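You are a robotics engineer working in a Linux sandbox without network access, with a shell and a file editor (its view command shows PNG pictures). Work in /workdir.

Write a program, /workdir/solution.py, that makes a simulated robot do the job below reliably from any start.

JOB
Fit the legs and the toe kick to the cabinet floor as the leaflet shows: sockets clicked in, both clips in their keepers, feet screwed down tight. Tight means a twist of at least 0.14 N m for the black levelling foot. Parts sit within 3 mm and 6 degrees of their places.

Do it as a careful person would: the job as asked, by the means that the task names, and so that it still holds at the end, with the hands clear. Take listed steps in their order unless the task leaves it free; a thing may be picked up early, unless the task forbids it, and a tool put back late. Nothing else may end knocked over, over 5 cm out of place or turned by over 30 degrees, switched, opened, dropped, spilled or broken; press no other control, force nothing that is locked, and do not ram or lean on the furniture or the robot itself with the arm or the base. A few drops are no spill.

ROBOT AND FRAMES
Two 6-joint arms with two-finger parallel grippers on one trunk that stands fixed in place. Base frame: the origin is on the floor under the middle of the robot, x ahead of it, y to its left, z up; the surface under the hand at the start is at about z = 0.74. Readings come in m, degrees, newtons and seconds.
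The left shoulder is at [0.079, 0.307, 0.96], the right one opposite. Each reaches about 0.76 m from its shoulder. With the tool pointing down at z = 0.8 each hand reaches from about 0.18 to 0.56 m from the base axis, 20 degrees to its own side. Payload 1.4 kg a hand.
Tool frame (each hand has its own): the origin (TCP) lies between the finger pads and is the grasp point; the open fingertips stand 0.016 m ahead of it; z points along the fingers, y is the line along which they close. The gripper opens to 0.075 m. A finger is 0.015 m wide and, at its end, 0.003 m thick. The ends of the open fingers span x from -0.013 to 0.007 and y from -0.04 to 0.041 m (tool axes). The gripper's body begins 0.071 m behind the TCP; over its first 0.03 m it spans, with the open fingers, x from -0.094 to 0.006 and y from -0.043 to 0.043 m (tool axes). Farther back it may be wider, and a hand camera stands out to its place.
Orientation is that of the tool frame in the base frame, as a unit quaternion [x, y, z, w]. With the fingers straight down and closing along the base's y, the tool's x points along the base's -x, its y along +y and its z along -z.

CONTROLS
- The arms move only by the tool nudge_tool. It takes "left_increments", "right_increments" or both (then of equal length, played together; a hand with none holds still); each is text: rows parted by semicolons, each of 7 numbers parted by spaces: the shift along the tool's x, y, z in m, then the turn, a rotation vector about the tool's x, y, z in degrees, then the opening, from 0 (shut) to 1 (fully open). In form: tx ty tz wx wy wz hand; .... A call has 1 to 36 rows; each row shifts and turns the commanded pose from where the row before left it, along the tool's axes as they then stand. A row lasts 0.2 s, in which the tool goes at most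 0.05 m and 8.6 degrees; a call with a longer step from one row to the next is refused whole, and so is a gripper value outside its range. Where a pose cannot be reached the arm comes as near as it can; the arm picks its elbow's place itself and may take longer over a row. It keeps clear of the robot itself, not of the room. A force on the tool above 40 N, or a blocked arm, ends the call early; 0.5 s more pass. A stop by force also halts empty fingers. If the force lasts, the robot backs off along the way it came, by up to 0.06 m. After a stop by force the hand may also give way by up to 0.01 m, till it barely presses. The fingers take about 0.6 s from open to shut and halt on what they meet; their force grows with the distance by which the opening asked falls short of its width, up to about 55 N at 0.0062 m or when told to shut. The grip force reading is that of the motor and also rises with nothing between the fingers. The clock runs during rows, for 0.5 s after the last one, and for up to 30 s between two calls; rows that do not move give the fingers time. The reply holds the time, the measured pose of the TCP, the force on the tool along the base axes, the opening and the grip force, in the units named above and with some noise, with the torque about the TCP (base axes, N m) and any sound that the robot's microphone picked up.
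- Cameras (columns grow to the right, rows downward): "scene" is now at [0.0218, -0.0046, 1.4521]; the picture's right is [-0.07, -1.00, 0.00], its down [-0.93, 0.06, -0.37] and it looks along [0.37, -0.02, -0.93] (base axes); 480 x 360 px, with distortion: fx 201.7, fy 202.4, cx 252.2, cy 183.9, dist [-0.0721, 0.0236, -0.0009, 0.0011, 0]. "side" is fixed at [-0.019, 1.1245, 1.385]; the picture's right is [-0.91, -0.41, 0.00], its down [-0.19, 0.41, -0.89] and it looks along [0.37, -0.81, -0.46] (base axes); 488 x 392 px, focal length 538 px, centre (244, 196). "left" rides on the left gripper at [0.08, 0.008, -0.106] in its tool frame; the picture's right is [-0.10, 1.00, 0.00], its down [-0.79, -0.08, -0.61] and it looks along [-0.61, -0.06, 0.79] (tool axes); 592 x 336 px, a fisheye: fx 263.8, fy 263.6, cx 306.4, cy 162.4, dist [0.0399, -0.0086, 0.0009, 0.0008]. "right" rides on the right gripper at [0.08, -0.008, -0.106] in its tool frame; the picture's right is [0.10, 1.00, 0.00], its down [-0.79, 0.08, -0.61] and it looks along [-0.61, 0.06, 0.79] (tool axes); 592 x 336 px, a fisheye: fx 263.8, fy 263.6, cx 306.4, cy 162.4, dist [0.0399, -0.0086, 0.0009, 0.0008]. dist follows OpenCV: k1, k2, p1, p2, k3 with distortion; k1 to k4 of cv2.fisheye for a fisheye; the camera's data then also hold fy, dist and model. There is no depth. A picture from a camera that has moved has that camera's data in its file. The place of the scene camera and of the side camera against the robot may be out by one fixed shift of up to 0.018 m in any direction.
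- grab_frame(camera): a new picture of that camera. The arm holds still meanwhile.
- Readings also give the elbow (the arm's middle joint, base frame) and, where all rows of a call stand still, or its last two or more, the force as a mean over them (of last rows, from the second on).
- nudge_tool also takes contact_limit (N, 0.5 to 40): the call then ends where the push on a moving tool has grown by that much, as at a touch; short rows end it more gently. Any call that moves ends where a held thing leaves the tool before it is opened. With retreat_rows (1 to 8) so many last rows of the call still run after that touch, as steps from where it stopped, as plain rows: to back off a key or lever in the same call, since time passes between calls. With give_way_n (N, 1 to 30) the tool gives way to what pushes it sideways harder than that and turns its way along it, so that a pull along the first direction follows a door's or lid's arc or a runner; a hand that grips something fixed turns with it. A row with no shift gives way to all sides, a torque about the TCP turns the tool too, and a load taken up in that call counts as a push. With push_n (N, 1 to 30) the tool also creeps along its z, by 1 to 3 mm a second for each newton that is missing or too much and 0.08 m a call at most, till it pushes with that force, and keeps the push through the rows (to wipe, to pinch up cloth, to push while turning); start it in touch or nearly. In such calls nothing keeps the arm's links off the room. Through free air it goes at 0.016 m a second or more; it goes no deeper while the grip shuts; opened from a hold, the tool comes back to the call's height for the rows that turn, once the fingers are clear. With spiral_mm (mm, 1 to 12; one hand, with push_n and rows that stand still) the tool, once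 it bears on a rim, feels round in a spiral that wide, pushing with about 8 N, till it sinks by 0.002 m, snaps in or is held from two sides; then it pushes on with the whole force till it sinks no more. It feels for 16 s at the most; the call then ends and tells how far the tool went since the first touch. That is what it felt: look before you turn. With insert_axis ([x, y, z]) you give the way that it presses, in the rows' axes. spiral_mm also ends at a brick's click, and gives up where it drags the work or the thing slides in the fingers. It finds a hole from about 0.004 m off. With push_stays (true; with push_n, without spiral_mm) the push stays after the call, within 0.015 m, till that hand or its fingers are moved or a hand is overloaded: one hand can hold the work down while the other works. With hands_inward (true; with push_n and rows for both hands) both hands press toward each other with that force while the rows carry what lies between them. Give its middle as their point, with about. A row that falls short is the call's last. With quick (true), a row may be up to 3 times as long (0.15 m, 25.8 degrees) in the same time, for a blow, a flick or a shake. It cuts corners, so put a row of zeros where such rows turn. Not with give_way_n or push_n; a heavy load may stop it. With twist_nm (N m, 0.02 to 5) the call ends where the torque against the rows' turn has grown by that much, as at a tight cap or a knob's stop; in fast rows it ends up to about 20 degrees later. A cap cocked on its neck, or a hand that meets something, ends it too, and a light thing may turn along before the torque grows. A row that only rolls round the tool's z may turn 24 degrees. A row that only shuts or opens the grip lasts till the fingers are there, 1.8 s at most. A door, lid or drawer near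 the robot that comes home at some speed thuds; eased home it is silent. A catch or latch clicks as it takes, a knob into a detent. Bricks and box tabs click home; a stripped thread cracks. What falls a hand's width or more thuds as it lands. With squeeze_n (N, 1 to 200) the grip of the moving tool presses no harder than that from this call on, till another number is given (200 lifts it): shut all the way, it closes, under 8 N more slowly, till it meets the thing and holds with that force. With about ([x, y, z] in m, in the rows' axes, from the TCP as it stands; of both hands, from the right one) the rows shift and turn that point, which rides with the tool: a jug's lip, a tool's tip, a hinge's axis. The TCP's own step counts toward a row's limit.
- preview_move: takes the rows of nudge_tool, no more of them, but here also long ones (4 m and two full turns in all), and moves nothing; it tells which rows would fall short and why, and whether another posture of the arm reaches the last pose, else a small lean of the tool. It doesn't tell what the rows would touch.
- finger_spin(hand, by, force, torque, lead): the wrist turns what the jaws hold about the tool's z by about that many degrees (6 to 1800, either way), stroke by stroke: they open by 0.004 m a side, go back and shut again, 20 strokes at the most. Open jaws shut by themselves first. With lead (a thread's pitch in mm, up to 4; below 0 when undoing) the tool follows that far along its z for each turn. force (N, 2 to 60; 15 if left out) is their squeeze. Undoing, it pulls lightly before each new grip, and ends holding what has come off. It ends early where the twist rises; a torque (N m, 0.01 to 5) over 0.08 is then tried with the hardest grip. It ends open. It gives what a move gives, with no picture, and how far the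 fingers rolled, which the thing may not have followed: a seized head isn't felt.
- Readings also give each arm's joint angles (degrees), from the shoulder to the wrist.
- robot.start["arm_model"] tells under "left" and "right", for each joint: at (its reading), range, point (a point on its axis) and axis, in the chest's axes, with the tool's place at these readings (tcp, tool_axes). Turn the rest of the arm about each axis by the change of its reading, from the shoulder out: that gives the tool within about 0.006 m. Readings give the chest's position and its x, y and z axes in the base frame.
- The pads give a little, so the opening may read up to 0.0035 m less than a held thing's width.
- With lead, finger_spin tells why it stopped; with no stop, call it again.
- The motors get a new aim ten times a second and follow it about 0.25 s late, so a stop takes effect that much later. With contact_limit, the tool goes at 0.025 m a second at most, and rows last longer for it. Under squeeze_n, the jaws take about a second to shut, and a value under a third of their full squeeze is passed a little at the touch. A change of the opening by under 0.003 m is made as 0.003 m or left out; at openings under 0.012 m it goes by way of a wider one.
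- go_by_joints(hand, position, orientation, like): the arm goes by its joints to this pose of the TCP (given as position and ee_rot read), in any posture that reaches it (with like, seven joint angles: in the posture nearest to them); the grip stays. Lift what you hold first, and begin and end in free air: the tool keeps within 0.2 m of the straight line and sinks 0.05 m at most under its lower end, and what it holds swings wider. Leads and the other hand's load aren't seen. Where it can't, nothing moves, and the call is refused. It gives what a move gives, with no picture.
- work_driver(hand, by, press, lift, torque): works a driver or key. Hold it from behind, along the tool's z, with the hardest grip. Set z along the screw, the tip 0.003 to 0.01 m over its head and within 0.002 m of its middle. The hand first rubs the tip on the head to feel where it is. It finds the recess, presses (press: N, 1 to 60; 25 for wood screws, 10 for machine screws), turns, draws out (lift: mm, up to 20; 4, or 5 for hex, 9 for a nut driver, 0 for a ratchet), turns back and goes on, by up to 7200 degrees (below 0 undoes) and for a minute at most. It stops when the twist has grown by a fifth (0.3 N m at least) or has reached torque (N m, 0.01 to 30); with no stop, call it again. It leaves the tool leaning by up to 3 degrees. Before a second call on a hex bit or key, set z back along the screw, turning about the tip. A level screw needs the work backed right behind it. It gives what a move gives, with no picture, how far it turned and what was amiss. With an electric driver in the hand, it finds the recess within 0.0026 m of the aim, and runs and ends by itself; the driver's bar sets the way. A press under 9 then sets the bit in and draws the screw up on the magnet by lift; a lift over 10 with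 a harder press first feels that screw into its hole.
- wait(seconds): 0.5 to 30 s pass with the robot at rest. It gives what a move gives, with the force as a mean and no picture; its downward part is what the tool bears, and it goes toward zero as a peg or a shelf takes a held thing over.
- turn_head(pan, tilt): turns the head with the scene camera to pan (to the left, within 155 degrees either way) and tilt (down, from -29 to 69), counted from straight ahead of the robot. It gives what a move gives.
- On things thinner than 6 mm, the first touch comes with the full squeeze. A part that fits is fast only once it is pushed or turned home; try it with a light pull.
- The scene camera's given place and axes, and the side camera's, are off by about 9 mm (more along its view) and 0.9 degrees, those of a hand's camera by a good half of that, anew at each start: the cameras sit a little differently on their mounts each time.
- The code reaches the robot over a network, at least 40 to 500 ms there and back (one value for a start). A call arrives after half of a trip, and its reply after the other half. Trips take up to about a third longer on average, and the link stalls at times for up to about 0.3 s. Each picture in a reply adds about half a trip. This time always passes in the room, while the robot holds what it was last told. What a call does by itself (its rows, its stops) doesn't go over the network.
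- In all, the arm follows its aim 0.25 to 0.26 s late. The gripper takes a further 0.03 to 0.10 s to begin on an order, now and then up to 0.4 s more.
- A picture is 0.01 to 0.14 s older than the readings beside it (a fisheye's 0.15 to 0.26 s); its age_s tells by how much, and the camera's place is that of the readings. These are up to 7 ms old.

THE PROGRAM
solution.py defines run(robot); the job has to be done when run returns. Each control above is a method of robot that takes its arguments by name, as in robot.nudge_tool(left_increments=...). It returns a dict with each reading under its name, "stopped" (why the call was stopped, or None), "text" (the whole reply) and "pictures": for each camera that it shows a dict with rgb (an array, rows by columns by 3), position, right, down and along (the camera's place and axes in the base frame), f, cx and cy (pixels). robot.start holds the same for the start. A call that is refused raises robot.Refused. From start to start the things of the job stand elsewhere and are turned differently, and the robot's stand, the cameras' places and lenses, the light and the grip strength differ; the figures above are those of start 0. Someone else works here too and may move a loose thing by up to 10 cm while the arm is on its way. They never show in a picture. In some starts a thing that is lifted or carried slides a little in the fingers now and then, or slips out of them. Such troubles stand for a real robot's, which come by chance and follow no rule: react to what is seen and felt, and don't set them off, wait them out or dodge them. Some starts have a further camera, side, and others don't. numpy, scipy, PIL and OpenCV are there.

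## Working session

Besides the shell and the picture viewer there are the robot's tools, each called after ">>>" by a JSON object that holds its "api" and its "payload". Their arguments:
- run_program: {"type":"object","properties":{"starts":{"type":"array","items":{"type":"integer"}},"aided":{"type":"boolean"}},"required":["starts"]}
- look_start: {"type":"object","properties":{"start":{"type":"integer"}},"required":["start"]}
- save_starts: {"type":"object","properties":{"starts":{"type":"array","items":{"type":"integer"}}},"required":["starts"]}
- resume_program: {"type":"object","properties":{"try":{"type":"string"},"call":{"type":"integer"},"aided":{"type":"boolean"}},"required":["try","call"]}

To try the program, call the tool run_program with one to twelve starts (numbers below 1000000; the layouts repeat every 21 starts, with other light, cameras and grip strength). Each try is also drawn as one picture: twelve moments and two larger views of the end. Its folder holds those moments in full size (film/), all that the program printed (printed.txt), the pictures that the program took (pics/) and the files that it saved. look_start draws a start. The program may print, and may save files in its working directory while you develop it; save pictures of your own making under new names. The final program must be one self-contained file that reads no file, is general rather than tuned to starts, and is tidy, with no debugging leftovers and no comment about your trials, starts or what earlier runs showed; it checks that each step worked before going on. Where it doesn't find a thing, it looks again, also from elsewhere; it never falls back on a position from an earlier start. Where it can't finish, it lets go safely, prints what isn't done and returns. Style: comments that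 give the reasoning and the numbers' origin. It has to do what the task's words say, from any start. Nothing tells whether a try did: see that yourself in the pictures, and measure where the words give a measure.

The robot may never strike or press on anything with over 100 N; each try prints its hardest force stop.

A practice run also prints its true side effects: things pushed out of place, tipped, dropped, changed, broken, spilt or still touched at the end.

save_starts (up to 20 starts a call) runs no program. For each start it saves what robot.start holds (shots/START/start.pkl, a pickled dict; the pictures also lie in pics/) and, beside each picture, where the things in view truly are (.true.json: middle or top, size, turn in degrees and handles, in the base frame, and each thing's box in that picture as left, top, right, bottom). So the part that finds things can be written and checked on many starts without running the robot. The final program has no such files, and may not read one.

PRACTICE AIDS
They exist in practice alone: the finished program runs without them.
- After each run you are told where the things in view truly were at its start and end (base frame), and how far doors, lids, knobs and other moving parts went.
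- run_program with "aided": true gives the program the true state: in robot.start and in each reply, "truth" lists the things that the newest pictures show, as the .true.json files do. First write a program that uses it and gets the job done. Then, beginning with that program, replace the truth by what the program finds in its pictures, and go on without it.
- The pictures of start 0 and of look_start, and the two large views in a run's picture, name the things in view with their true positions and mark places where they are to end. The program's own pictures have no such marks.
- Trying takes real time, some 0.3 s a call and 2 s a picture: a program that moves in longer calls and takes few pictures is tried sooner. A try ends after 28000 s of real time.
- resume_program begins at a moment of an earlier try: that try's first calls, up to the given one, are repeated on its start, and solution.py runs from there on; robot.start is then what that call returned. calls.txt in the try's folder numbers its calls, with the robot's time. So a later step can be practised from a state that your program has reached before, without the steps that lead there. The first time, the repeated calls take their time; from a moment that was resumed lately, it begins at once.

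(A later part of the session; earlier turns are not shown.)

```bash
cd /workdir && cat src/p6_arm.py
```

```text
# -------------------------------------------------------------------------------------- arms

# N m per radian, from the joints' deflection under known loads.
STIFFNESS = np.array([330, 330, 370, 13.5, 13, 8])


class Arm:
    """One arm. Aim is the pose last commanded and read_pose the one that the motors tell;
    pose is where the tool truly is, as far as the calibration knows."""

    def __init__(self, name, scene):
        self.name, self.side, self.scene = name, SIDES[name], scene
        self.read(scene.robot.start)
        self.aim, self.opening, self.lead = self.read_pose, FULL_OPENING, np.zeros(6)
        self.mount = inverse(self.read_pose) @ camera_pose(scene.robot.start["pictures"][name])
        self.load_width, self.load_as_taken, self.load_from, self.mishaps = 0, LEVEL, LEVEL, []

    def read(self, reply):
        def value(key):
            return np.array(reply[f"{self.name}_{key}"], float)

        self.read_pose = shift(value("position"))
        self.read_pose[:3, :3] = Rotation.from_quat(value("ee_rot")).as_matrix()
        q, s = value("joint angles"), self.side
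        self.joints = np.array([-s * q[0], q[1], q[3], q[4], s * (q[5] - 90), s * q[6]])
        self.width, self.force = float(value("gripper_width")), value("force")
        self.torque = value("ft_torque")

    @property
    def pose(self):
        return self.scene.calibration.correction(self.name, self.joints) @ self.read_pose

    def joints_at(self, M):
        """The joint readings at which the tool truly is at M."""
        calibration = self.scene.calibration
        return joints_for(self.side, inverse(calibration.base(self.name)) @ M) - calibration.offsets(self.name)

    def pose_at(self, q):
        calibration = self.scene.calibration
        return calibration.base(self.name) @ tool_at(self.side, q + calibration.offsets(self.name))

    def call(self, control, **arguments):
        reply = getattr(self.scene.robot, control)(**arguments)
        for arm in self.scene.arms.values():
            arm.read(reply)
        self.scene.snapped |= "snap" in reply["text"]
        return reply

    def send(self, aims, opening=None, rest=0, **options):
        """Command these poses in turn, then some rows of rest. The reply's "short" tells
        whether the call ended early."""
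        self.opening = self.opening if opening is None else min(opening, FULL_OPENING)
        steps, last = [], self.aim
        for aim in aims:
            distance, angle = gap(last, aim)
            # A row may go 0.05 m and 8.6 degrees.
            for pose in between(last, aim, 1 + int(max(distance / 0.04, angle / 8))):
                steps.append(untwist(inverse(last) @ pose))
                last = pose
        steps += [np.zeros(6)] * rest
        for k in range(0, len(steps), 36):
            rows = "; ".join("%.5f %.5f %.5f %.3f %.3f %.3f %.4f"
                             % (*d[:3], *np.degrees(d[3:]), self.opening / FULL_OPENING)
                             for d in steps[k:k + 36])
            reply = self.call("nudge_tool", **{self.name + "_increments": rows}, **options)
            reply["short"] = bool(reply["stopped"]) or "out of reach" in reply["text"]
            if reply["short"]:
                last = self.read_pose
                break
        self.aim = last
        thing = self.load
        if thing and not self.opening and (self.width < self.load_width - 0.008 or "left the tool" in reply["text"]):
            self.scene.things.remove(thing)
            self.scene.last_loss = self.pose[:3, 3]
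            raise Trouble(f"the {thing.kind.name} slipped out of the fingers")
        return reply

    def as_read(self, M):
        return inverse(self.scene.calibration.correction(self.name, self.joints_at(M))) @ M

    def follow(self, poses, opening=None, rest=1):
        """Go through true poses in free air."""
        reply = self.send([self.as_read(M) for M in poses], opening, rest)
        if reply["short"]:
            raise Trouble(f"the {self.name} arm was stopped on its way: {reply['stopped'] or 'out of reach'}")

    def off(self, goal, point):
        """What is missing to a goal: the shift of a point of the tool, and the turn (base axes)."""
        pose = self.pose
        return np.r_[carry(goal, point) - carry(pose, point), untwist(goal @ inverse(pose))[3:]]

    def nudged(self, motion, point):
        """The aim after such a motion."""
        centre = carry(self.aim, point)
        return shift(centre) @ twist(motion) @ shift(-centre) @ self.aim

    def settle(self, goal, point=PAD, within=0.001, degrees=1.0, tries=6):
        """Friction leaves the tool millimetres from its aim: move the aim until it is there.
        Each try backs off by more than every joint's friction and comes again the same way,
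        so that the friction is the same each time."""
        for _ in range(tries):
            off = self.off(goal, point)
            if norm(off[:2]) < within and abs(off[2]) < 0.0015 and np.degrees(norm(off[3:])) < degrees:
                return
            aim = self.nudged(off, point)
            away = tool_at(self.side, joints_for(self.side, shift(0.007 * UP) @ aim) + [0.5, 0, 0, 0, -1.4, 1.5])
            reply = self.send([away, away, *between(away, aim, 2)], rest=1)
            if reply["stopped"]:
                raise Trouble(f"the {self.name} hand has met something")
            if reply["short"]:
                return

    def anchor(self, pose):
        """Note how far the aim has to lead, against friction and weight, to be at this true pose."""
        self.lead = joints_for(self.side, self.aim) - self.joints_at(pose)

    def bent(self, pose, point, force, torque=(0, 0, 0)):
        """The aim at which the soft joints, held at a true pose, exert a force at a point of the
        tool and a torque (base axes)."""
        q = self.joints_at(pose)
        bend = jacobian(self.side, q, point).T @ np.r_[force, torque] / STIFFNESS
        return tool_at(self.side, q + self.lead + np.degrees(bend))

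    def work(self, point, moves, opening=None, rest=1, **options):
        """Go through true poses, each with the loads that the tool is to exert there."""
        return self.send([self.bent(pose, point, *loads) for pose, *loads in moves], opening, rest, **options)

    def shyness(self, tools):
        """What has gone wrong once is likely to go wrong again if it is done the same way."""
        return sum(2 * (norm((tools - M)[..., :3, 3]) < 0.08) * (norm((tools - M)[..., :3, :3]).max(-1) < 0.35)
                   for M in self.mishaps)

    # -- finding a way

    @property
    def load(self):
        return next((thing for thing in self.scene.things if thing.holder is self), None)

    def points(self, opening):
        """Points of the hand and of what it holds, in the tool frame."""
        if self.load is None:
            return hand_points(opening, self.side)
        return np.vstack([hand_points(self.width, self.side), carry(self.load.X, self.load.kind.points)])

    def clearance(self, tools, opening, obstacles):
        """The level of clearance that the empty hand has at each of these poses."""
        hand = hand_points(opening, self.side)
        # The robot keeps clear of its platform by its own readings, not by the truth.
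        x, _, z = carry(tool_at(self.side, self.joints_at(tools)), hand).T
        edge, _, top = PLATFORM.points.max(0)
        return obstacles.level(carry(tools, hand), 0.001) * ~((x < edge + 0.001) & (z < top)).any(0)

    def route(self, goal, opening):
        """A way up and out of the present pose, across by the joints, and down to the goal."""
        obstacles = Obstacles(self.scene.heights())
        points = np.vstack([self.points(opening), self.points(self.opening)])

        def ways_out(M):
            outward = unit((M[:3, 3] - shoulder(self.side)) * [1, 1, 0])
            for up, out in itertools.product((0, 0.025, 0.05, 0.08, 0.12, 0.17, 0.23),
                                             (0, -0.04, -0.09, -0.15, 0.04, 0.09)):
                way = np.array(between(M, shift(up * UP + out * outward) @ M, 6 if up or out else 1))
                q = self.joints_at(way)
                # Straight up nothing can be in the way.
                if joint_room(q).min() > min(1, joint_room(self.joints_at(M)) - 0.01) and (
                        not out or obstacles.level(carry(way, points), 0.004).min() >= 2):
                    yield up + 1.5 * abs(out), list(way), q[-1]

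        pairs = sorted(itertools.product(ways_out(self.pose), list(ways_out(goal))),
                       key=lambda pair: pair[0][0] + pair[1][0])
        # Where the wrist's range lets the tool rise no farther, the shoulder can swing it higher.
        for (margin, level), swing in itertools.product(((0.025, 5), (0.012, 3)), (0, 14, 28)):
            for (_, up, first), (_, down, last) in pairs:
                stops = [first, *(q - [0, swing, 0, 0, 0, 0] for q in (first, last)), last]
                legs = [self.pose_at(np.linspace(a, b, 2 + int(np.abs(b - a).max() / 2)))
                        for a, b in zip(stops, stops[1:])]
                if all(obstacles.level(carry(leg, points), margin).min() >= level
                       for leg in (legs[1][[0, -1]], legs[1][::4], np.vstack(legs))):
                    return thinned([self.pose, *up, *np.vstack(legs), *down[::-1], goal])
        raise Trouble(f"no free way for the {self.name} hand")

    def travel(self, goal, opening=None):
        """Go to a pose in free air; the other arm gets out of the way first."""
        for other in self.scene.arms.values():
            if other is not self and gap(goal, self.home)[0] > 0.01:
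                other.park()
        opening = self.opening if opening is None else opening
        self.follow(self.route(goal, opening), opening, rest=2)

    @property
    def home(self):
        """Beside the robot, out of the head camera's view of the table."""
        return hand_pose((0.16, 0.52 * self.side, 1.0), 60 * self.side, 0)

    @property
    def parked(self):
        return gap(self.pose, self.home)[0] < 0.04

    def park(self):
        if not self.parked:
            self.travel(self.home)

    def view_points(self, point, distance, obstacles):
        """Poses at which the tool points at a place from a distance, with their costs and rolls.
        That puts the place into the half of the picture that the fingers leave free."""
        headings, pitches, nearer = (a.ravel() for a in np.meshgrid(
            np.arange(-180, 180, 15), np.arange(-20, 61, 10), (0, 0.05, 0.1, 0.16)))
        poses = hand_pose(point, headings, pitches) @ shift(np.outer(distance + nearer, -UP))
        q = self.joints_at(poses)
        cost = (pitches / 40) ** 2 + 12 * nearer + np.abs(q[:, 4]) / 60 + np.abs(q[:, 5]) / 200
        fit = np.flatnonzero(joint_room(q) > 6)
        fit = fit[obstacles.level(carry(poses[fit], self.points(FULL_OPENING)), 0.03) == 5]
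        return poses[fit], cost[fit], q[fit, 5]


def thinned(poses):
    """As few of the poses as keep the steps within a row's length; corners stay."""
    kept = [poses[0]]
    for before, pose, after in zip(poses, poses[1:], poses[2:]):
        distance, angle = gap(kept[-1], after)
        so_far, on = pose[:3, 3] - kept[-1][:3, 3], after[:3, 3] - pose[:3, 3]
        if distance > 0.035 or angle > 7.5 or (min(norm(so_far), norm(on)) > 0.001
                                               and unit(so_far) @ unit(on) < 0.8):
            kept.append(pose)
    return kept[1:] + [poses[-1]]
```

```bash
cd /workdir && cat src/p4_kinds.py src/p7_survey.py
```

```text
# ------------------------------------------------------------------------------------ grasps

# The middle of the pads' last 16 mm, in the tool frame: this point goes on the part.
PAD = mm(-2, 0, 8)
FINGERTIP = mm(2, 0, 16.5)
FULL_OPENING = 0.075


def grid(x, y, z, step):
    """Points that fill a box (mm)."""
    axes = [np.linspace(a, b, int(np.ceil(abs(b - a) / step)) + 1) for a, b in (x, y, z)]
    return mm(*itertools.product(*axes))


def finger_points():
    """Points on a finger's outside, closer together toward the tip."""
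    sections = np.array(FINGER_SECTIONS)[::-1]
    rings = []
    for z in (16.5, 12.5, 7, 0, -9, -20, -32, -45, -57, -66):
        back, front, thick = (np.interp(z, sections[:, 0], sections[:, k]) for k in (1, 2, 3))
        rings.append(grid((back, front), (0, thick), (z, z), 7 if z > -10 else 22))
    return np.vstack(rings)


FINGER_POINTS = finger_points()
CAMERA_PLACE = mm(80, 0, -106)
# Housing, wrist motors and the camera's stalk. The camera is a 24 mm cube, 8 mm to the arm's side.
BODY_POINTS = np.vstack([grid((-94, 12), (-46, 46), (-101, -68), 36),
                         grid((-80, -8), (-36, 36), (-195, -125), 36),
                         grid((-120, -120), (-30, 30), (-195, -140), 60),
                         grid((30, 60), (0, 0), (-110, -110), 15)])
CAMERA_POINTS = carry(shift(CAMERA_PLACE) @ rot(1, -37.5), grid((-12, 12), (-13, 13), (-24, 0), 26))


def hand_points(opening, side=0):
    one = FINGER_POINTS + [0, opening / 2, 0]
    return np.vstack([one, one * [1, -1, 1], BODY_POINTS, CAMERA_POINTS + mm(0, 8 * side, 0)])


class Kind:
    """A kind of part: how it can lie and how it can be held.

    Order: how many turns about its z leave it the same (24 stands for round).
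    Stroke: how far it goes down from its first touch to its seat (mm).
    Rests: (turn from upright, period of its heading, how unusual it is).
    Pinches: (heading of the closing line, point between the pads in mm, width in mm, cost);
    those that cost more than 1 are too weak for fitting and serve to bring a part nearer.
    Subtle: changes of its pose that only a small piece of its outline shows.
    """

    def __init__(self, name, shape, count, order, stroke, rests, pinches, subtle=()):
        self.name, self.shape, self.count, self.stroke = name, shape, count, stroke / 1000
        self.subtle = subtle
        self.alike = rot(2, np.arange(order) * 360 / order)
        self.rests = [(shift(-carry(R, shape.points)[:, 2].min() * UP) @ R, period, unusual)
                      for R, period, unusual in rests]
        self.points = np.vstack([run[0] for solid in shape.solids
                                 for run in solid.edges(UP, max(0.008, shape.radius / 12))])
        hulls = [ConvexHull(solid.points).equations for solid in shape.solids]
        grasps, widths, costs = [], [], []
        for (heading, point, width, cost), flip in itertools.product(pinches, (0, 180)):
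            if (heading + flip) % 360 >= 360 / order:
                continue
            # Every way round the closing line on which the hand itself is clear of the part.
            ring = hand_pose(mm(*point), heading + flip - 90, np.arange(-180, 180, 7.5)) @ shift(-PAD)
            cloud = carry(ring, hand_points(width / 1000 + 0.004))
            inside = [(cloud @ h[:, :3].T + h[:, 3]).max(-1).min(-1) < 0.0007 for h in hulls]
            for grasp in ring[~np.any(inside, 0)]:
                grasps.append(grasp)
                widths.append(width / 1000)
                costs.append(cost)
        self.grasps, self.widths, self.costs = np.array(grasps), np.array(widths), np.array(costs)
        # Seen from less than some 30 degrees off its axis, a part hides its lower end and its lean.
        eyes = unit(carry(self.grasps, [CAMERA_PLACE])[:, 0])
        self.blindness = np.maximum(32 - np.degrees(np.arccos(eyes[:, 2])), 0) / 5 * (stroke > 0)

    def held_as(self, X, width):
        """This kind with only the one grasp in which a hand has it."""
        kind = copy.copy(self)
        kind.grasps, kind.widths, kind.costs = inverse(X)[None], np.array([width]), np.zeros(1)
        return kind

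    def poses(self, step):
        """Its resting poses on a level at the origin, each with how unusual it is."""
        return [(rot(2, heading) @ R, unusual) for R, period, unusual in self.rests
                for heading in np.arange(0, period, step)]


# A socket balances on its pegs or leans on them and the plate's edge, by 31 degrees.
SOCKETS = Kind("socket", SOCKET, 4, 2, 11,
               [(LEVEL, 180, 0), (rot(0, 31), 360, 0.02), (rot(0, 92), 360, 0.08), (rot(0, 180), 180, 0.08)],
               [(0, (0, 0, 18), 42.4, 0), (90, (0, 0, 17), 42.4, 0.3)]
               + [(0, (0, y, 18), 42.4, 3) for y in (-14, 14)]
               + [(90, (x, 0, 18), 42.4, 3) for x in (-14, 14)] + [(0, (0, 0, 2), 69.6, 4)])
LEGS = Kind("leg", LEG, 4, 4, 16,
            [(LEVEL, 90, 0), (rot(0, 180), 90, 0.08)]
            + [(rot(0, 90) @ rot(2, roll), 360, 0.08) for roll in (0, 30, 60)],
            [(heading, (0, 0, 56), 32, 0) for heading in range(0, 90, 15)],
            subtle=rot(2, np.arange(-42, 46, 6)))
# A foot stands on its stud, or leans on stud and rim by 45 degrees.
FEET = Kind("foot", FOOT, 4, 24, 14.6,
            [(LEVEL, 1, 0), (rot(0, 45), 360, 0.05), (rot(0, 90), 360, 0.08), (rot(0, 180), 1, 0.1)],
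            [(0, (0, 0, 24.5), 47.6, 0), (0, (0, 0, 20), 47.6, 3)])
CLIPS = Kind("clip", CLIP, 2, 1, 62,
             [(LEVEL, 360, 0), (rot(0, 180), 360, 0.08)]
             + [(rot(1, 90 * side) @ rot(2, 15 * side), 360, 0.08) for side in (1, -1)],
             [(heading, (0, 0, 12.5), 42.6, abs(heading) / 60) for heading in range(-45, 46, 15)]
             + [(0, (0, -36, 13), 20, 2)] + [(90, (x, -10.8, z), 64, 3) for x in (-7, 7) for z in (7, 13)])
BOARDS = Kind("toe kick", BOARD, 1, 1, 0,
              [(LEVEL, 360, 0)],
              [(90, (x, 0, z), 16, abs(x) / 40 + (z - 60) / 60) for x in (-24, -12, 0, 12, 24) for z in (60, 72)]
              + [(0, (x, 17.5, 25), 28, 4) for x in (-130, 130)],
              subtle=shift(grid((-100, 100), (0, 0), (0, 0), 2.5)))
SMALL_KINDS = (SOCKETS, LEGS, FEET, CLIPS)
LEAFLET_ORDER = (SOCKETS, LEGS, BOARDS, CLIPS, FEET)


class Thing:
    """A part. X is its pose in its holder: the base (None), a hand or the panel."""

    def __init__(self, kind, X, cov, seen_from):
        self.kind, self.X, self.cov, self.holder = kind, X, cov, None
        self.seen_from, self.seen_in, self.doubts, self.done = seen_from, None, 0, False

    @property
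    def pose(self):
        return self.X if self.holder is None else self.holder.pose @ self.X

    @property
    def middle(self):
        return carry(self.pose, self.kind.shape.middle)

    @property
    def heading(self):
        return np.degrees(np.arctan2(self.pose[1, 0], self.pose[0, 0]))

    @property
    def tip(self):
        """Its lower end, in its holder's frame."""
        return carry(self.X, self.kind.shape.points[:, 2].min() * UP)

    def put(self, pose):
        self.X = pose if self.holder is None else inverse(self.holder.pose) @ pose

    def hand_to(self, holder):
        pose, self.holder = self.pose, holder
        self.put(pose)


# ------------------------------------------------------------------------------------ survey

class Survey(Scene):
    """The scene together with the arms that go and look at it."""

    def __init__(self, robot):
        super().__init__(robot)
        self.arms = {name: Arm(name, self) for name in SIDES}

    def views(self, point, distance, thing=None, count=3, facing=0 * UP):
        """Hand pictures of a place, each from another side, the best first: from where the
        others hide little of a given thing, and along or against a given direction."""
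        obstacles, choices, eyes = Obstacles(self.heights()), [], []
        for arm in self.arms.values():
            poses, costs, _ = arm.view_points(point, distance, obstacles)
            for k in np.argsort(costs)[:40 * (arm.load is None)]:
                eye = carry(poses[k], CAMERA_PLACE)
                hidden = 0 if thing is None else 1 - self.unhidden(shift(eye), thing, self.standing([thing])).mean()
                askew = norm(np.cross(unit((eye - point) * [1, 1, 0]), facing))
                choices.append((costs[k] + 6 * hidden + 2 * askew + 0.6 * arm.parked, eye, arm, poses[k]))
        for _, eye, arm, pose in sorted(choices, key=lambda choice: choice[0]):
            if count and all(norm(eye - used) > 0.08 for used in eyes):
                eyes.append(eye)
                try:
                    arm.travel(pose, FULL_OPENING)
                except Trouble:
                    if len(eyes) > 3:
                        raise
                    continue
                count -= 1
                view = self.picture(arm.name)
                self.see_panel(view)
                yield view

    def overview(self):
        for arm in self.arms.values():
            arm.park()
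        return self.picture("scene")

    def begin(self, pan):
        self.calibration, self.things = Calibration(), []
        # The hands start well above the table and go outward and back from there.
        for arm in self.arms.values():
            ends = joints_for(arm.side, np.array([arm.aim, arm.home]))
            arm.follow(thinned(tool_at(arm.side, np.linspace(*ends, 30))))
        self.robot.turn_head(pan=pan, tilt=62)
        view = self.picture("scene")
        self.see_platform(view)
        self.map_mat(view)
        self.find_panel(view)
        self.map_fixtures(view)
        for arm in self.arms.values():
            self.calibrate(arm)
        # Now that the hands have placed the panel, the head's picture can be placed by it.
        view.pose = self.calibration.camera(view)
        self.map_mat(view)
        self.find(view, (BOARDS,), 2)
        self.find(view, SMALL_KINDS, 2)
        self.map_fixtures(view)

    def calibrate(self, arm):
        """Views of the panel with the wrist turned three ways sort out the joints' errors."""
        for roll in (0, 70, -70):
            poses, costs, rolls = arm.view_points(self.panel[:3, 3] + mm(-30, 60 * arm.side, 0), 0.19,
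                                                  Obstacles(self.heights()))
            arm.travel(poses[np.argmin(costs + np.abs(rolls - roll) / 15)])
            view = self.picture(arm.name)
            self.see_fingers(view)
            self.see_panel(view)

    def inspect(self):
        """Take a closer look at what only the head has seen, from the right to the left."""
        for _ in range(14):
            rough = [t for t in self.loose() if t.seen_from > 0.6 and t.kind is not BOARDS]
            if not rough:
                return
            thing = min(rough, key=lambda t: t.middle[1])
            near = [t.middle for t in rough if norm(t.middle - thing.middle) < 0.16]
            for view in self.views(np.mean(near, 0), 0.16, count=1):
                self.review(view)
            thing.seen_from = min(thing.seen_from, 0.59)

    def look_round(self):
        """See from the head what has changed on the table."""
        view = self.overview()
        if not self.see_panel(view):
            self.find_panel(view)
            self.inspect_panel()
        self.things = [t for t in self.things if t.holder is not None or not self.has_left(view, t)]
        if BOARDS in self.missing():
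            self.find(view, (BOARDS,), 2)
        self.find(view, SMALL_KINDS, 2)
        self.inspect()

    def inspect_panel(self):
        for _ in self.views(self.panel[:3, 3], 0.19, count=2):
            pass

    def search(self, wanting):
        """Go over the table with the hand cameras for as long as some kinds are wanting."""
        places = [p for p in grid((220, 660), (-480, 480), (750, 750), 240) if self.mat[cells(p)]]
        for point in [self.last_loss] + sorted(places, key=lambda p: norm(p - self.last_loss)):
            for view in self.views(point, 0.14, count=1) if wanting() else ():
                self.review(view)
                if BOARDS in wanting():
                    self.find(view, (BOARDS,), 0.6)
```

```bash
cd /workdir && cat src/p8_plan.py
```

```text
# ---------------------------------------------------------------------------------- planning

HOVER = 0.05
# By how much the fingers stand wider than the part as they come and go.
GAPE = 0.014
# The cost of keeping none, one, ... all of the clearances from the things around.
CROWDING = np.array([np.inf, 5, 1.6, 0.6, 0.2, 0])
# What has to be free around a panel that is moved.
PANEL_ROOM = Shape([box((-200, 200), (-135, 135), (0, 99), BLACK)], DARK)


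class Access:
    """For a part at a pose: what each grasp (columns) costs each arm (rows), and its tool pose."""

    def __init__(self, arms, kind, pose, obstacles, lift=HOVER, bias=Arm.shyness):
        self.pose, self.widths = pose, kind.widths
        tools = pose @ kind.alike[:, None] @ kind.grasps
        lean = 180 - tilt(tools)
        costs = np.full((len(arms),) + lean.shape, np.inf)
        for cost, arm in zip(costs, arms):
            near = np.nonzero(lean < 62)
            q = arm.joints_at(tools[near])
            room = np.minimum(joint_room(q), joint_room(arm.joints_at(shift(lift * UP) @ tools[near])))
            # The wrist is soft, so a leaning tool presses badly; at the end of a range it
            # cannot correct its place.
            value = (lean[near] / 30) ** 2 + 6 / np.maximum(room, 1) + (q[:, 5] / 200) ** 2
            for width in np.unique(kind.widths):
                k = np.flatnonzero((room > 2) & (kind.widths[near[1]] == width))
                chosen = near[0][k], near[1][k]
                cost[chosen] = value[k] + CROWDING[arm.clearance(tools[chosen], width + GAPE, obstacles)]
            cost += bias(arm, tools)
        self.costs = costs.min(1)
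        self.tools = tools[costs.argmin(1), np.arange(len(kind.grasps))]


class Move:
    """One pick and place: the tool's poses at both ends, and where the part is to be."""

    def __init__(self, arms, thing, start, target, costs):
        self.index = np.unravel_index(costs.argmin(), costs.shape)
        self.thing, self.arm, self.cost = thing, arms[self.index[0]], costs[self.index]
        self.pick, self.place, self.target = start.tools[self.index], target.tools[self.index], target.pose
        self.width, self.final = start.widths[self.index[1]], False
        # Fingers that go down beside the board come along their own line, to keep clear of it.
        self.way_up = -self.pick[:3, 2] / -self.pick[2, 2] if thing.kind is BOARDS else UP
        self.top = carry(start.pose, thing.kind.points)[:, 2].max() - carry(self.pick, FINGER_POINTS)[:, 2].min()
        self.hover = self.raised(max(HOVER, self.top + 0.02))

    def raised(self, height):
        return shift(height * self.way_up) @ self.pick


class Drag(Move):
    """A way to bring nearer a part that no grasp reaches. The fingertips nip its near end or its
    near wall and lift it a little or, with no width between them, hook into it and draw it along."""

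    def __init__(self, arm, thing, pick, width, cost, obstacles):
        self.arm, self.thing, self.pick, self.width, self.final = arm, thing, pick, width, False
        points, tip = carry(thing.pose, thing.kind.points), carry(pick, FINGERTIP)
        self.way_up, self.top, lift = UP, points[:, 2].max() - tip[2], 0.025 * (width > 0)
        self.hover = shift(0.035 * UP) @ pick @ shift(-0.03 * UP)
        # A hook enters from above; a wall comes between the fingers as they go along their line.
        self.entry = pick @ shift(-0.018 * UP) if width else self.raised(self.top + 0.006)
        inward = (shoulder(arm.side) - tip) * [1, 1, 0]
        ways = carry(rot(2, np.arange(-60, 61, 15)), np.outer(np.arange(0.01, 0.145, 0.01), unit(inward)))
        gains = norm(inward) - norm(inward - ways)
        # A part that is taken by a wall tips as far as the fingers lean. So these straighten up
        # as the reach allows, which is by 0.3 degrees a millimetre.
        swing = rot(2, np.degrees(np.arctan2(pick[1, 2], pick[0, 2])))
        swing = swing @ rot(1, np.minimum(300 * gains, 180 - tilt(pick)) * (width < 0.01)) @ inverse(swing)
        tools = shift(tip + ways) @ swing @ shift(-tip) @ pick

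        def room(height):
            part = obstacles.level(carry(shift(ways.reshape(-1, 3) + height * UP), points), -0.006)
            poses = shift(height * UP) @ tools.reshape(-1, 4, 4)
            hand = arm.clearance(poses, 1.3 * width, obstacles) * (joint_room(arm.joints_at(poses)) > 0.5)
            return np.minimum(part, hand).reshape(gains.shape)

        gains /= 1 + CROWDING[np.minimum.accumulate(room(lift), 1)] / 4 + CROWDING[room(0)] / 2
        i, k = np.unravel_index(gains.argmax(), gains.shape)
        self.way, self.track = ways[i, k], [pick, *(shift(lift * UP) @ [pick, *tools[i, :k + 1]]), tools[i, k]]
        self.cost = 30 + cost - 60 * gains.max() if gains.max() > 0.015 else np.inf


def nipped(tool, points):
    """The tool's pose centred on the points that lie between its fingers, their width, and the
    risk that they slip out: the contacts should face each other, with nothing wider just beyond."""
    x, y, z = 1000 * carry(inverse(tool), points).T
    sections = np.array(FINGER_SECTIONS)[::-1]
    back, front = (np.interp(z, sections[:, 0], sections[:, k]) for k in (1, 2))
    held, beyond = ((z < 13.5 + more) & (x > back - more) & (x < front + more) for more in (-1, 5))
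    if held.sum() < 6 or not 15 < np.ptp(y[held]) < 55:
        return tool, 0, np.inf
    low, high = y[held].min(), y[held].max()
    one, other = (np.c_[x, z][held & (np.abs(y - side) < 1)] for side in (low, high))
    skew = cKDTree(one).query(other)[0].min() / (high - low)
    flare, depth = np.ptp(y[beyond]) - (high - low), 13.5 - z[held].min()
    risk = 8 * skew + flare + 12 / depth if skew < 0.35 and flare < 3.5 else np.inf
    return tool @ shift(mm(0, (low + high) / 2, 0)), (high - low) / 1000, risk


class Planner(Survey):
    # Poses through which the panel is about to be moved.
    panel_track = ()
    # The move that is being prepared, and what it costs to give it up.
    intent = None

    def seats(self, kind):
        """Poses of the fitted parts in the panel's frame."""
        if kind is BOARDS:
            return [shift(mm(0, -99.8, 0))]
        height = {SOCKETS: 0, LEGS: 6, CLIPS: 22, FEET: 84 - 14.6}[kind]
        return [shift(mm(x, y, height)) for x, y in SOCKET_PLACES[-kind.count:]]

    def spots(self, thing, heights):
        """Free, level places where a part can be put down to be taken in another way: upright or,
        as the hand may not be able to right it in one go, overturned no farther than it is."""
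        kind, found = thing.kind, []
        rests = [R for R, _ in kind.poses(15 if kind is BOARDS else 45)
                 if not 1 < tilt(R) < 85 and tilt(R) < tilt(thing.pose) + 15]
        floor = np.where(self.mat, heights, 9).astype(np.float32)
        for seat in self.seats(SOCKETS):
            stamp(floor, Shape([box((-50, 50), (-40, 40), (0, 99), BLACK)], DARK), self.panel @ seat)
        stamp(floor, BOARD, self.panel @ self.seats(BOARDS)[0])
        for pose in self.panel_track:
            stamp(floor, PANEL_ROOM, pose)
        points = grid((200, 640), (-480, 480), (0, 0), 20)
        for R in rests:
            outline, taken = carry(R, kind.points)[::3], []
            around = np.vstack([outline + step for step in grid((-14, 14), (-14, 14), (0, 0), 14)])
            under = floor[cells(points[:, None] + around)]
            # The middle of the table first, as both hands reach it.
            for k in sorted(np.flatnonzero(np.ptp(under, axis=1) < 0.002),
                            key=lambda k: norm(points[k] - [0.38, 0, 0])):
                if under[k].max() < self.support(points[k]) + 0.002 and len(taken) < 14 \
                        and all(norm(points[k] - p) > 0.085 for p in taken):
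                    taken.append(points[k])
                    found.append(shift(points[k] + self.support(points[k]) * UP) @ R)
        return found

    def heights_when_fitted(self, thing):
        """The heights around a loose part by the time at which it will be wanted."""
        heights = self.heights([thing])
        for kind in LEAFLET_ORDER[:LEAFLET_ORDER.index(thing.kind) + 1]:
            for seat in self.seats(kind) if kind is not BOARDS or thing.kind is not BOARDS else ():
                stamp(heights, kind.shape, self.panel @ seat)
        return heights

    def around(self, thing, heights=None):
        """A part that is measured as sunk into the table shows that the table is that much lower."""
        sunk = max(0, TABLE - carry(thing.pose, thing.kind.points)[:, 2].min())
        return Obstacles((self.heights([thing]) if heights is None else heights) - sunk)

    def access(self, thing, heights=None):
        """The grasps of a loose part where it lies."""
        return Access(self.arms.values(), thing.kind, thing.pose, self.around(thing, heights), bias=self.reluctance)

    def reluctance(self, arm, tools):
        """A hand on its way to a part keeps to its plan unless another is far better."""
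        if self.intent is None:
            return arm.shyness(tools)
        move, loyalty = self.intent
        change = 10 * norm((tools - move.pick)[..., :3, 3]) + norm((tools - move.pick)[..., :3, :3]).max(-1)
        return arm.shyness(tools) + loyalty * np.minimum(change + (arm is not move.arm), 1)

    def plan_aside(self, thing):
        """The cheapest move of a part, loose or held, to some free spot near it."""
        arm, heights = thing.holder, self.heights([thing])
        arms = [arm] if arm else list(self.arms.values())
        kind = thing.kind.held_as(thing.X, arm.load_width) if arm else thing.kind
        start, obstacles, moves = None if arm else self.access(thing), Obstacles(self.heights_when_fitted(thing)), []
        # The long board may have no other room than that from which it was taken.
        for X in self.spots(thing, heights) + ([arm.load_from] if arm and thing.kind is BOARDS else []):
            stage = Access(arms, kind, X, obstacles)
            effort = 5 * norm(X[:3, 3] - thing.middle) + (norm(stage.tools - arm.pose).max(-1) if arm else start.costs)
            moves.append(Move(arms, thing, start or stage, stage, stage.costs + kind.costs + effort))
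        return self.cheapest(moves, [] if arm else [thing], f"there is no way to put the {kind.name} aside")

    def lies_on(self, thing, kind, seat):
        """Whether a thing lies on a part's seat (base frame) or within a finger's breadth of it."""
        points = carry(thing.pose, thing.kind.points)
        points = points[points[:, 2] > self.panel[2, 3] + 0.005]
        return cKDTree(carry(seat, kind.points)[:, :2]).query(points[:, :2])[0].min(initial=1) < 0.015

    def goal(self, kind, seat, heights):
        """The grasps at a seat, and what each costs for the fitting itself."""
        goal = Access(self.arms.values(), kind, seat, Obstacles(heights), kind.stroke + 0.025)
        # Beyond 30 degrees of lean the wrist gives way so much under a push that parts jam.
        return goal, (2 * goal.costs + np.maximum(150 - tilt(goal.tools), 0) / 2 + kind.blindness
                      + np.where(kind.costs > 1, np.inf, kind.costs))

    def panel_way(self):
        """The shift of the panel, if any is needed, that brings the toe kick's place within reach."""
        def cost(nearer):
            return self.goal(BOARDS, shift([-nearer, 0, 0]) @ self.panel @ self.seats(BOARDS)[0], self.fixed)[1].min()

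        def rubbing(way):
            track = carry(shift(np.outer((0.3, 0.6, 1), way)) @ self.panel, grid((-195, 195), (-120, 120), (0, 0), 5))
            return (self.fixed[cells(track)] > TABLE + 0.005).sum() + 500 * abs(way[1])

        if cost(0) < 6:
            return None
        nearer = next((d for d in np.arange(0.02, 0.15, 0.01) if cost(d) < 3.5), 0.15)
        return min((np.array([-nearer, y, 0]) for y in np.arange(-0.03, 0.031, 0.005)), key=rubbing)

    def plan(self, kind, seat):
        """The first move of the cheapest way to bring one of the loose parts to its seat."""
        arms = list(self.arms.values())
        # A part of this kind that lies on the seat has to be the one, or it would be in the way.
        things = [thing for thing in self.loose(kind) if self.lies_on(thing, kind, seat)] or self.loose(kind)
        if not things:
            raise Trouble(f"no {kind.name} is to be found")
        goal, to_go = self.goal(kind, seat, self.heights(things if len(things) == 1 else ()))
        if not np.isfinite(to_go).any():
            raise Trouble(f"no hand reaches the seat of the {kind.name}")
        starts, moves = {}, []
        for thing in things:
            start = starts[thing] = self.access(thing)
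            moves.append(Move(arms, thing, start, goal, start.costs + to_go))
            moves[-1].final = True
        if moves and min(move.cost for move in moves) < to_go.min() + 5:
            return min(moves, key=lambda move: move.cost)

        # Putting a part down on the way costs 4; three times is the most that is planned for.
        for thing, start in starts.items():
            if not np.isfinite(start.costs).any():
                continue
            heights = self.heights([thing])
            obstacles = Obstacles(heights)
            stages = [Access(arms, kind, X, obstacles) for X in self.spots(thing, heights)]
            onward = to_go
            for _ in range(3):
                values = [stage.costs + kind.costs + 4 + (stage.costs + onward).min() for stage in stages]
                onward = np.min([to_go, *values], 0)
            moves += [Move(arms, thing, start, stage, start.costs + value) for stage, value in zip(stages, values)]
            if min(move.cost for move in moves) < to_go.min() + 10:
                break
        return self.cheapest(moves, things, f"no {kind.name} can be taken")

    def cheapest(self, moves, things, complaint):
        """The cheapest of the moves or, if none can be made, of the ways to drag one of the things."""
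        best = min(moves, key=lambda move: move.cost, default=None)
        if best is None or np.isinf(best.cost):
            best = min((d for thing in things for d in self.drags(thing)), key=lambda d: d.cost, default=None)
        if best is None or np.isinf(best.cost):
            raise Trouble(complaint)
        return best

    def drags(self, thing):
        """The most promising ways to drag a small part that lies far out."""
        arm = min(self.arms.values(), key=lambda arm: norm(thing.middle - shoulder(arm.side)))
        x, y, _ = thing.middle - shoulder(arm.side)
        if np.hypot(x, y) < 0.6 or thing.kind is BOARDS:
            return []
        points = carry(thing.pose, np.vstack([run[0] for solid in thing.kind.shape.solids
                                              for run in solid.edges(UP, 0.0015)]))
        floor, holds, obstacles = points[:, 2].min(), [], self.around(thing)
        for heading, lean in itertools.product(np.degrees(np.arctan2(y, x)) + np.arange(-24, 25, 8), range(32, 69, 3)):
            # A nip that fails shoots the part farther out, so a wall is the better hold. A hook
            # would overturn the light clip. On its side the hand reaches 2 cm farther.
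            on_side = hand_pose(0 * UP, heading, lean) @ rot(2, [90, -90]) @ shift(-FINGERTIP)
            if thing.kind is SOCKETS and tilt(thing.pose) < 45:
                holds += [(shift(carry(thing.pose, mm(0, 0, 22)) - 0.008 * UP) @ M, 0, lean / 6) for M in on_side]
                continue
            if thing.kind is CLIPS and abs(thing.pose[2, 2]) > 0.9:
                rim = carry(shift([*thing.pose[:2, 3], floor]) @ rot(2, heading), mm(-19, 0, 20))
                holds += [(shift(rim) @ M @ shift(mm(0, 0, 14)), 0.004, lean / 6) for M in on_side]
                continue
            for roll, height in itertools.product(range(-60, 61, 15), np.arange(0.008, 0.033, 0.004)):
                tips = carry(shift([*thing.middle[:2], floor + height]) @ rot(2, heading), grid((8, -34), (0, 0), (0, 0), 2))
                tools = hand_pose(tips, heading, lean) @ rot(2, roll) @ shift(-FINGERTIP)
                # As far in as the arm reaches.
                holds += [nipped(tool, points) for tool in tools[joint_room(arm.joints_at(tools)) > 1][:1]]
        rated = []
        for tool, width, risk in holds:
            room = joint_room(arm.joints_at(tool)) if np.isfinite(risk) else 0
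            if room > 0.5:
                risk += 2 / room + CROWDING[arm.clearance(tool[None], width + GAPE, obstacles)[0]]
                rated += [(tool, width, risk + self.reluctance(arm, tool))] * bool(np.isfinite(risk))
        return [Drag(arm, thing, *hold, obstacles) for hold in sorted(rated, key=lambda hold: hold[2])[:12]]
```

```bash
cd /workdir && sed -n 1,345p src/p9_job.py
```

```text
# ---------------------------------------------------------------------------------- handling

class Handler(Planner):
    """Taking, carrying and putting down."""

    def approach(self, plan):
        """Hover, look and plan anew, until a picture from right above bears the plan out.
        If something hides the part from there, a picture from the side has to do."""
        above, proofs = None, []
        for loyalty in (1, 2, 3, 5, 8, 8, 8, 8):
            move = plan()
            self.intent, thing = (move, loyalty), move.thing
            distance, angle = gap(move.arm.pose, move.hover)
            count = len(self.loose(thing.kind))
            if above is None or distance > 0.02 or angle > 20:
                move.arm.travel(move.hover, FULL_OPENING)
                above = self.picture(move.arm.name)
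                self.see_panel(above)
                self.review(above, thing)
            elif thing.seen_in in (above.number, *proofs):
                self.intent = None
                return move
            else:
                above = None
                for view in self.views(thing.middle, 0.12, thing, count=1):
                    self.review(view, thing)
                    proofs.append(view.number)
            if len(self.loose(thing.kind)) < count and thing.kind in self.missing():
                self.last_loss = thing.middle
                raise Trouble(f"a {thing.kind.name} is no longer where it was")
        raise Trouble(f"no good view of a {thing.kind.name}")

    def close_on(self, move):
        """Go down from the hover and shut the fingers. By how much the tool missed its pose."""
        arm, thing, obstacles = move.arm, move.thing, self.around(move.thing)
        # As wide as the things around allow; the robot judges its way by the present opening.
        openings = np.minimum(move.width + GAPE * np.array([2.5, 2, 1.5, 1]), FULL_OPENING)
        opening = max(openings, key=lambda w: min(3, arm.clearance(move.pick[None], w, obstacles)[0]))
        arm.send([], opening, rest=2)
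        # The tool rests up to a centimetre off its aim, so it settles before the tips pass the top.
        arm.settle(move.raised(move.top + 0.006), within=0.002, degrees=2, tries=3)
        # Fingers that stop too wide have caught a socket's plate or a holder, and try higher up.
        for height in (0, 0.003):
            arm.settle(move.raised(height), within=0.0015, degrees=1.5, tries=4)
            missed = untwist(inverse(move.pick) @ arm.pose)
            arm.send([], 0, rest=2, squeeze_n=200)
            excess = arm.width - move.width + 0.0015
            if abs(excess) < 0.005:
                return missed
            if excess < 0 or height:
                raise Trouble(f"the fingers closed to {arm.width:.3f} m on the {thing.kind.name}")
            arm.send([], opening, rest=3)

    def grasp(self, move, lift=HOVER):
        arm, thing, missed = move.arm, move.thing, self.close_on(move)
        arm.load_from = thing.pose
        # The pads centre the part and square it up, but leave it free to turn about their line.
        thing.holder, thing.X = arm, inverse(move.pick @ twist(missed * [1, 0, 1, 0, 1, 0])) @ thing.pose
        arm.load_width, arm.load_as_taken = move.width, thing.X
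        thing.cov = spread_in(spread((1.5, 0.7, 1.5), (1.5, 2, 3)), shift(-PAD) @ thing.X)
        if thing.kind is BOARDS:
            # From within its own plane the camera cannot tell the board's height and slope.
            thing.cov = spread_in(spread((0.5, 0.7, 0.5), (0.7, 0.2, 2)), shift(-PAD) @ thing.X)
        arm.follow([shift(h * lift * UP) @ arm.pose for h in (0.2, 0.5, 1)], rest=0)

    def watch(self, thing):
        """Measure panel and held part in one picture; the part may have slid in the fingers."""
        view = self.picture(thing.holder.name)
        panel_seen = self.see_panel(view)
        slacks = [spread(0.2, 0.15), spread((0.2, 1, 0.2), (3, 0.2, 3))] if thing.kind is BOARDS else \
            [spread((0.5, 0.3, 0.5), (0.5, 1, 0.5)), spread((4, 1, 4), (3, 12, 3))]
        if not self.see(view, thing, *(spread_in(slack, shift(-PAD) @ thing.X) for slack in slacks)):
            raise Trouble(f"the {thing.kind.name} is not in the fingers as it should be")
        return panel_seen

    def holding_at(self, thing, target):
        """The tool's pose, near its present one, that brings its load to a target."""
        tools = target @ thing.kind.alike @ inverse(thing.X)
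        return min(tools, key=lambda M: gap(M, thing.holder.pose)[1])

    def let_go(self, thing, holder):
        arm = thing.holder
        arm.send([], arm.load_width + GAPE, rest=3)
        thing.hand_to(holder)
        thing.cov = thing.cov + spread(1.5, 1.5)
        self.withdraw(arm)

    def withdraw(self, arm):
        """Straight up, or as far up as the arm reaches."""
        arm.send([arm.as_read(shift(h * UP) @ arm.pose) for h in (0.01, 0.025, HOVER)], rest=2)

    def lower(self, thing, most):
        """Go down in small steps until the thing is felt to stand."""
        arm, borne = thing.holder, []
        for _ in range(int(most / 0.002)):
            arm.send([shift(-0.002 * UP) @ arm.aim], rest=2)
            borne.append(arm.force[2])
            # The first step only turns the joints' friction round.
            if borne[-1] > min(borne[1:], default=np.inf) + (7 if thing.kind is BOARDS else 4):
                return

    def set_down(self, move):
        arm, thing, height = move.arm, move.thing, 0.008
        arm.travel(shift(0.025 * UP) @ move.place)
        try:
            self.watch(thing)
        except Trouble:
            # How it hangs is not known then, so the feeling for the table starts higher up.
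            height = 0.025
        arm.settle(shift(height * UP) @ self.holding_at(thing, move.target), thing.tip, 0.003, 2, tries=2)
        self.lower(thing, height + 0.014)
        self.let_go(thing, None)

    def draw_nearer(self, drag):
        arm, thing = drag.arm, drag.thing
        if drag.width > 0.01:
            self.close_on(drag)
            arm.anchor(arm.pose)
        else:
            arm.send([], 4.5 * drag.width, rest=2)
            arm.settle(drag.entry, FINGERTIP, 0.0015, 2, tries=4)
            arm.anchor(drag.entry)
            arm.work(FINGERTIP, [(pose, 0 * UP) for pose in between(drag.entry, drag.pick, 3)], rest=2)
            arm.send([], 0, rest=2, squeeze_n=200)
        # A hook bears down a little, or it would ride up over the part's wall.
        arm.work(FINGERTIP, [(pose, -1.5 * UP * (not drag.width)) for pose in drag.track], rest=2)
        # Should the part stay where it is, the next try will be another.
        arm.mishaps.append(drag.pick)
        arm.send([], drag.width + GAPE * (drag.width > 0), rest=3)
        self.withdraw(arm)
        # It may have tipped or stayed behind, so it is found anew.
        self.things.remove(thing)
        self.last_loss = thing.middle + drag.way
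        for view in self.views(self.last_loss, 0.12, count=1):
            self.review(view)

    def put_aside(self, thing):
        """A closer look may replace a thing by a new entry, so it is known by kind and place."""
        def plan():
            if not self.loose(thing.kind):
                raise Trouble(f"the {thing.kind.name} is not there")
            return self.plan_aside(min(self.loose(thing.kind), key=lambda t: norm(t.middle - thing.middle)))

        self.carry_out(self.approach(plan))

    def carry_out(self, move):
        if isinstance(move, Drag):
            return self.draw_nearer(move)
        self.grasp(move)
        if move.final:
            move.arm.travel(shift((move.thing.kind.stroke + 0.025) * UP) @ move.place)
        else:
            self.set_down(move)

    def bring(self, kind, seat):
        """Take a part and carry it over its seat, if need be putting it down on the way."""
        for _ in range(7):
            other = next((thing for thing in self.loose()
                          if thing.kind is not kind and self.lies_on(thing, kind, self.panel @ seat)), None)
            if other:
                self.put_aside(other)
                continue
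            self.search(lambda: [kind] * (not self.loose(kind)))
            move = self.approach(lambda: self.plan(kind, self.panel @ seat))
            self.carry_out(move)
            if move.final:
                return move.thing
        raise Trouble(f"the {kind.name} cannot be brought to its seat")

    def endangered(self, thing):
        """Whether a part is out of reach, or will be once others are fitted, and can be fetched now."""
        if thing.kind not in (LEGS, CLIPS, FEET) or self.access(thing, self.heights_when_fitted(thing)).costs.min() \
                < min(self.access(thing).costs.min() + 3, 99):
            return False
        try:
            return bool(self.plan_aside(thing))
        except Trouble:
            return False

    def gather(self):
        for _ in range(6):
            thing = next(filter(self.endangered, self.loose()), None)
            if thing is None:
                return
            self.put_aside(thing)

    # -- moving the panel

    def draw_panel(self, way):
        """Clear the way, then pull with a hand on each near socket, so that it does not turn."""
        self.panel_track = shift(np.outer((0, 1), way)) @ self.panel
        room = np.zeros(MAP_SHAPE, np.float32)
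        for pose in self.panel_track:
            stamp(room, PANEL_ROOM, pose)
        for _ in self.things[:]:
            thing = next((t for t in self.loose() if room[cells(carry(t.pose, t.kind.points))].any()), None)
            if thing:
                self.put_aside(thing)
        self.panel_track = ()
        sockets = sorted((t for t in self.things if t.kind is SOCKETS and t.done), key=lambda t: t.middle[0])
        for arm in self.arms.values():
            arm.park()
        for arm in self.arms.values():
            socket = max(sockets[:2], key=lambda t: arm.side * t.middle[1])
            access = Access([arm], SOCKETS, socket.pose, Obstacles(self.heights([socket])))
            move = self.cheapest([Move([arm], socket, access, access, access.costs + SOCKETS.costs)], [],
                                 "no hand can pull the panel")
            arm.follow(arm.route(move.hover, FULL_OPENING), FULL_OPENING, rest=2)
            self.see_panel(self.picture(arm.name))
            self.close_on(move)
            arm.anchor(arm.pose)
        holds = {arm: arm.pose for arm in self.arms.values()}
        # It slides at about 10 N; the hands take turns, 6 mm at a time.
        for share in np.linspace(0, 1, 2 + int(norm(way) / 0.006)):
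            for arm, hold in holds.items():
                arm.work(PAD, [(shift(share * way) @ hold, 5 * unit(way))], rest=0)
        moved = np.mean([carry(arm.pose, PAD) - carry(hold, PAD) for arm, hold in holds.items()], 0)
        for arm, hold in holds.items():
            arm.work(PAD, [(shift(moved) @ hold, 0 * UP)])
        for arm in holds:
            arm.send([], FULL_OPENING, rest=3)
            self.withdraw(arm)
        self.panel_moved(moved)

    def push_panel(self, way):
        """Push it away with the flat of the shut fingers, on the middle of its near edge."""
        across = self.panel[:3, 1] * np.sign(self.panel[0, 1])
        edge = self.panel[:3, 3] - 0.124 * unit(way) / (unit(way) @ across) - 0.012 * UP
        poses = hand_pose(edge, np.degrees(np.arctan2(across[1], across[0])) + [90, -90], 0) @ shift(-2 * PAD)
        arm, pose = max(itertools.product(self.arms.values(), poses), key=lambda choice: joint_room(
            choice[0].joints_at(shift(np.outer((0, 1), way)) @ choice[1])).min())
        back = shift(-0.015 * unit(way))
        arm.travel(shift(HOVER * UP) @ back @ pose, FULL_OPENING)
        self.see_panel(self.picture(arm.name))
        arm.send([], 0, rest=2, squeeze_n=200)
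        arm.settle(back @ pose, within=0.002, degrees=2, tries=3)
        arm.anchor(back @ pose)
        arm.work(PAD, [(pose, force * unit(way)) for force in (0, 3, 6)]
                 + [(shift(s * way) @ pose, 9 * unit(way)) for s in np.linspace(0, 1, 2 + int(norm(way) / 0.004))])
        moved = carry(arm.pose, 2 * PAD) - carry(pose, 2 * PAD)
        arm.work(PAD, [(shift(moved) @ M @ pose, 0 * UP) for M in (LEVEL, back)])
        self.withdraw(arm)
        self.panel_moved(moved)

    def panel_moved(self, moved):
        self.calibration.panel = shift(moved * [1, 1, 0]) @ self.calibration.panel
        self.calibration.loosen_panel(6, 2)
        self.inspect_panel()


# ----------------------------------------------------------------------------------- fitting

# Of the foot's thread, from its fall per turn.
PITCH = 0.0025
# N m as read. The joints' friction may make up half of it, which leaves well over 0.14.
TIGHT = 0.45
# The opening in which the fingers pass round the foot's disc.
ROUND_THE_FOOT = 0.064


class Sweep:
    """The longest clockwise turn about a seat's axis that an arm can make with a grasp."""

    STEP = 7.5

    def __init__(self, arm, seat, grasp, obstacles):
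        self.arm, self.seat, self.grasp = arm, seat, grasp
        self.tip = inverse(grasp)[:3, 3]
        headings = -np.arange(0, 720, self.STEP)
        tools = self.pose(headings, 0)
        free = np.minimum(*(joint_room(arm.joints_at(self.pose(headings, h))) for h in (0, 0.04))) > 4
        free[free] = arm.clearance(tools[free], ROUND_THE_FOOT, obstacles) >= 2
        runs = [list(run) for ok, run in itertools.groupby(range(len(free)), free.__getitem__) if ok]
        self.headings = headings[max(runs, key=len, default=[0])]
        # Strokes for the thread's 3.6 turns, and a leaning tool is less exact.
        self.cost = 1300 / (np.ptp(self.headings) + 1) + ((180 - tilt(grasp)) / 25) ** 2 + 2 * arm.parked

    def pose(self, heading, height):
        return shift(height * UP) @ self.arm.scene.panel @ self.seat @ rot(2, heading) @ self.grasp

    def way(self, start, end):
        return np.linspace(start, end, 2 + int(abs(end - start) / self.STEP))

    def reached(self):
        """The heading at which the tool is now."""
        middle = self.headings.mean()
        return middle + np.degrees(untwist(self.arm.pose @ inverse(self.pose(middle, 0)))[5])


class Fitter(Handler):
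    """The leaflet's steps. A seat is a pose in the panel's frame."""

    def line_up(self, thing, target, height, within, degrees=1.0):
        """Bring a held part to a height over a target in the panel's frame."""
        arm = thing.holder
        if not self.watch(thing):
            raise Trouble("the panel is not where it was")
        goal = self.holding_at(thing, self.panel @ target)
        slid = norm(carry(thing.X, thing.kind.shape.middle) - carry(arm.load_as_taken, thing.kind.shape.middle))
        if joint_room(arm.joints_at(goal)) < -1.5 or slid > 0.012 or tilt(inverse(arm.load_as_taken) @ thing.X) > 15:
            raise Trouble(f"as the {thing.kind.name} sits in the fingers, it cannot be fitted")
        arm.settle(shift(height * UP) @ goal, thing.tip, within, degrees, tries=5)
        arm.anchor(shift(height * UP) @ goal)
        return goal

    def enter(self, thing, seat, stirs, depth=0.009):
        """Get a part's tip into the mouth of its seat, and to some depth."""
        arm, stroke = thing.holder, thing.kind.stroke
        self.line_up(thing, seat, stroke + 0.007, 0.002)
        # A camera measures worst along its view, so later tries go a little short and long.
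        sight = unit(carry(inverse(self.panel @ seat) @ arm.pose, CAMERA_PLACE) * [1, 1, 0])
        for offset, stir in zip(mm(0, 0, 1.5, -1.5, -1.5, 1.5), itertools.cycle(stirs)):
            goal = self.line_up(thing, seat @ shift(offset * sight), stroke + 0.0025, 0.0008)

            def at(depth):
                return shift((stroke - depth) * UP) @ goal

            # The tip rests on the rim and is pushed sideways all round, under a load that eases
            # and grows again: at some moment it slides, and drops in. Stir is that push in N.
            k = np.arange(28 * (stir > 0))
            down, side = np.interp(k, (0, 17, 27), (7, 2, 7)), np.interp(k, (0, 6, 21, 27), (0.4, 1, 0.9, 0.3)) * stir
            circling = [(at(0), (s * np.cos(a), s * np.sin(a), -f)) for a, s, f in zip(np.radians(60) * k, side, down)]
            arm.work(thing.tip, [(at(0), 0 * UP), (at(0.0015), 0 * UP)] + circling
                     + [(at(depth * share), -3 * UP) for share in (1 / 3, 2 / 3, 1)])
            # Under a push the links bend, unseen by the motors, by a millimetre for each 4 N.
            if max(arm.force[2] - 3, 0) / 4000 - arm.off(at(depth), thing.tip)[2] < min(0.0045, depth / 2):
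                return goal
            arm.work(thing.tip, [(at(-h), 0 * UP) for h in (0, 0.003, 0.006)])
        raise Trouble(f"the {thing.kind.name} does not find its seat")

    def push_home(self, thing, goal, force):
        """Press ever harder until a snap is heard or the force is reached, then ease off."""
        arm, depth = thing.holder, thing.kind.stroke - 0.009
        moves = [(shift(h * UP) @ goal, -3 * UP) for h in np.linspace(depth, 0, 2 + int(depth / 0.006))]
        reached = 3
        for asked in range(min(force, 18), 55, 6):
            reply = arm.work(thing.tip, moves + [(goal, -f * UP) for f in np.arange(reached, asked + 1, 3)])
            moves, reached = [], asked
            if self.snapped or reply["short"] or arm.force[2] > force:
                break
        arm.work(thing.tip, [(goal, -f * UP) for f in np.linspace(reached, 2, 5)])

    def fit_socket(self, seat):
```

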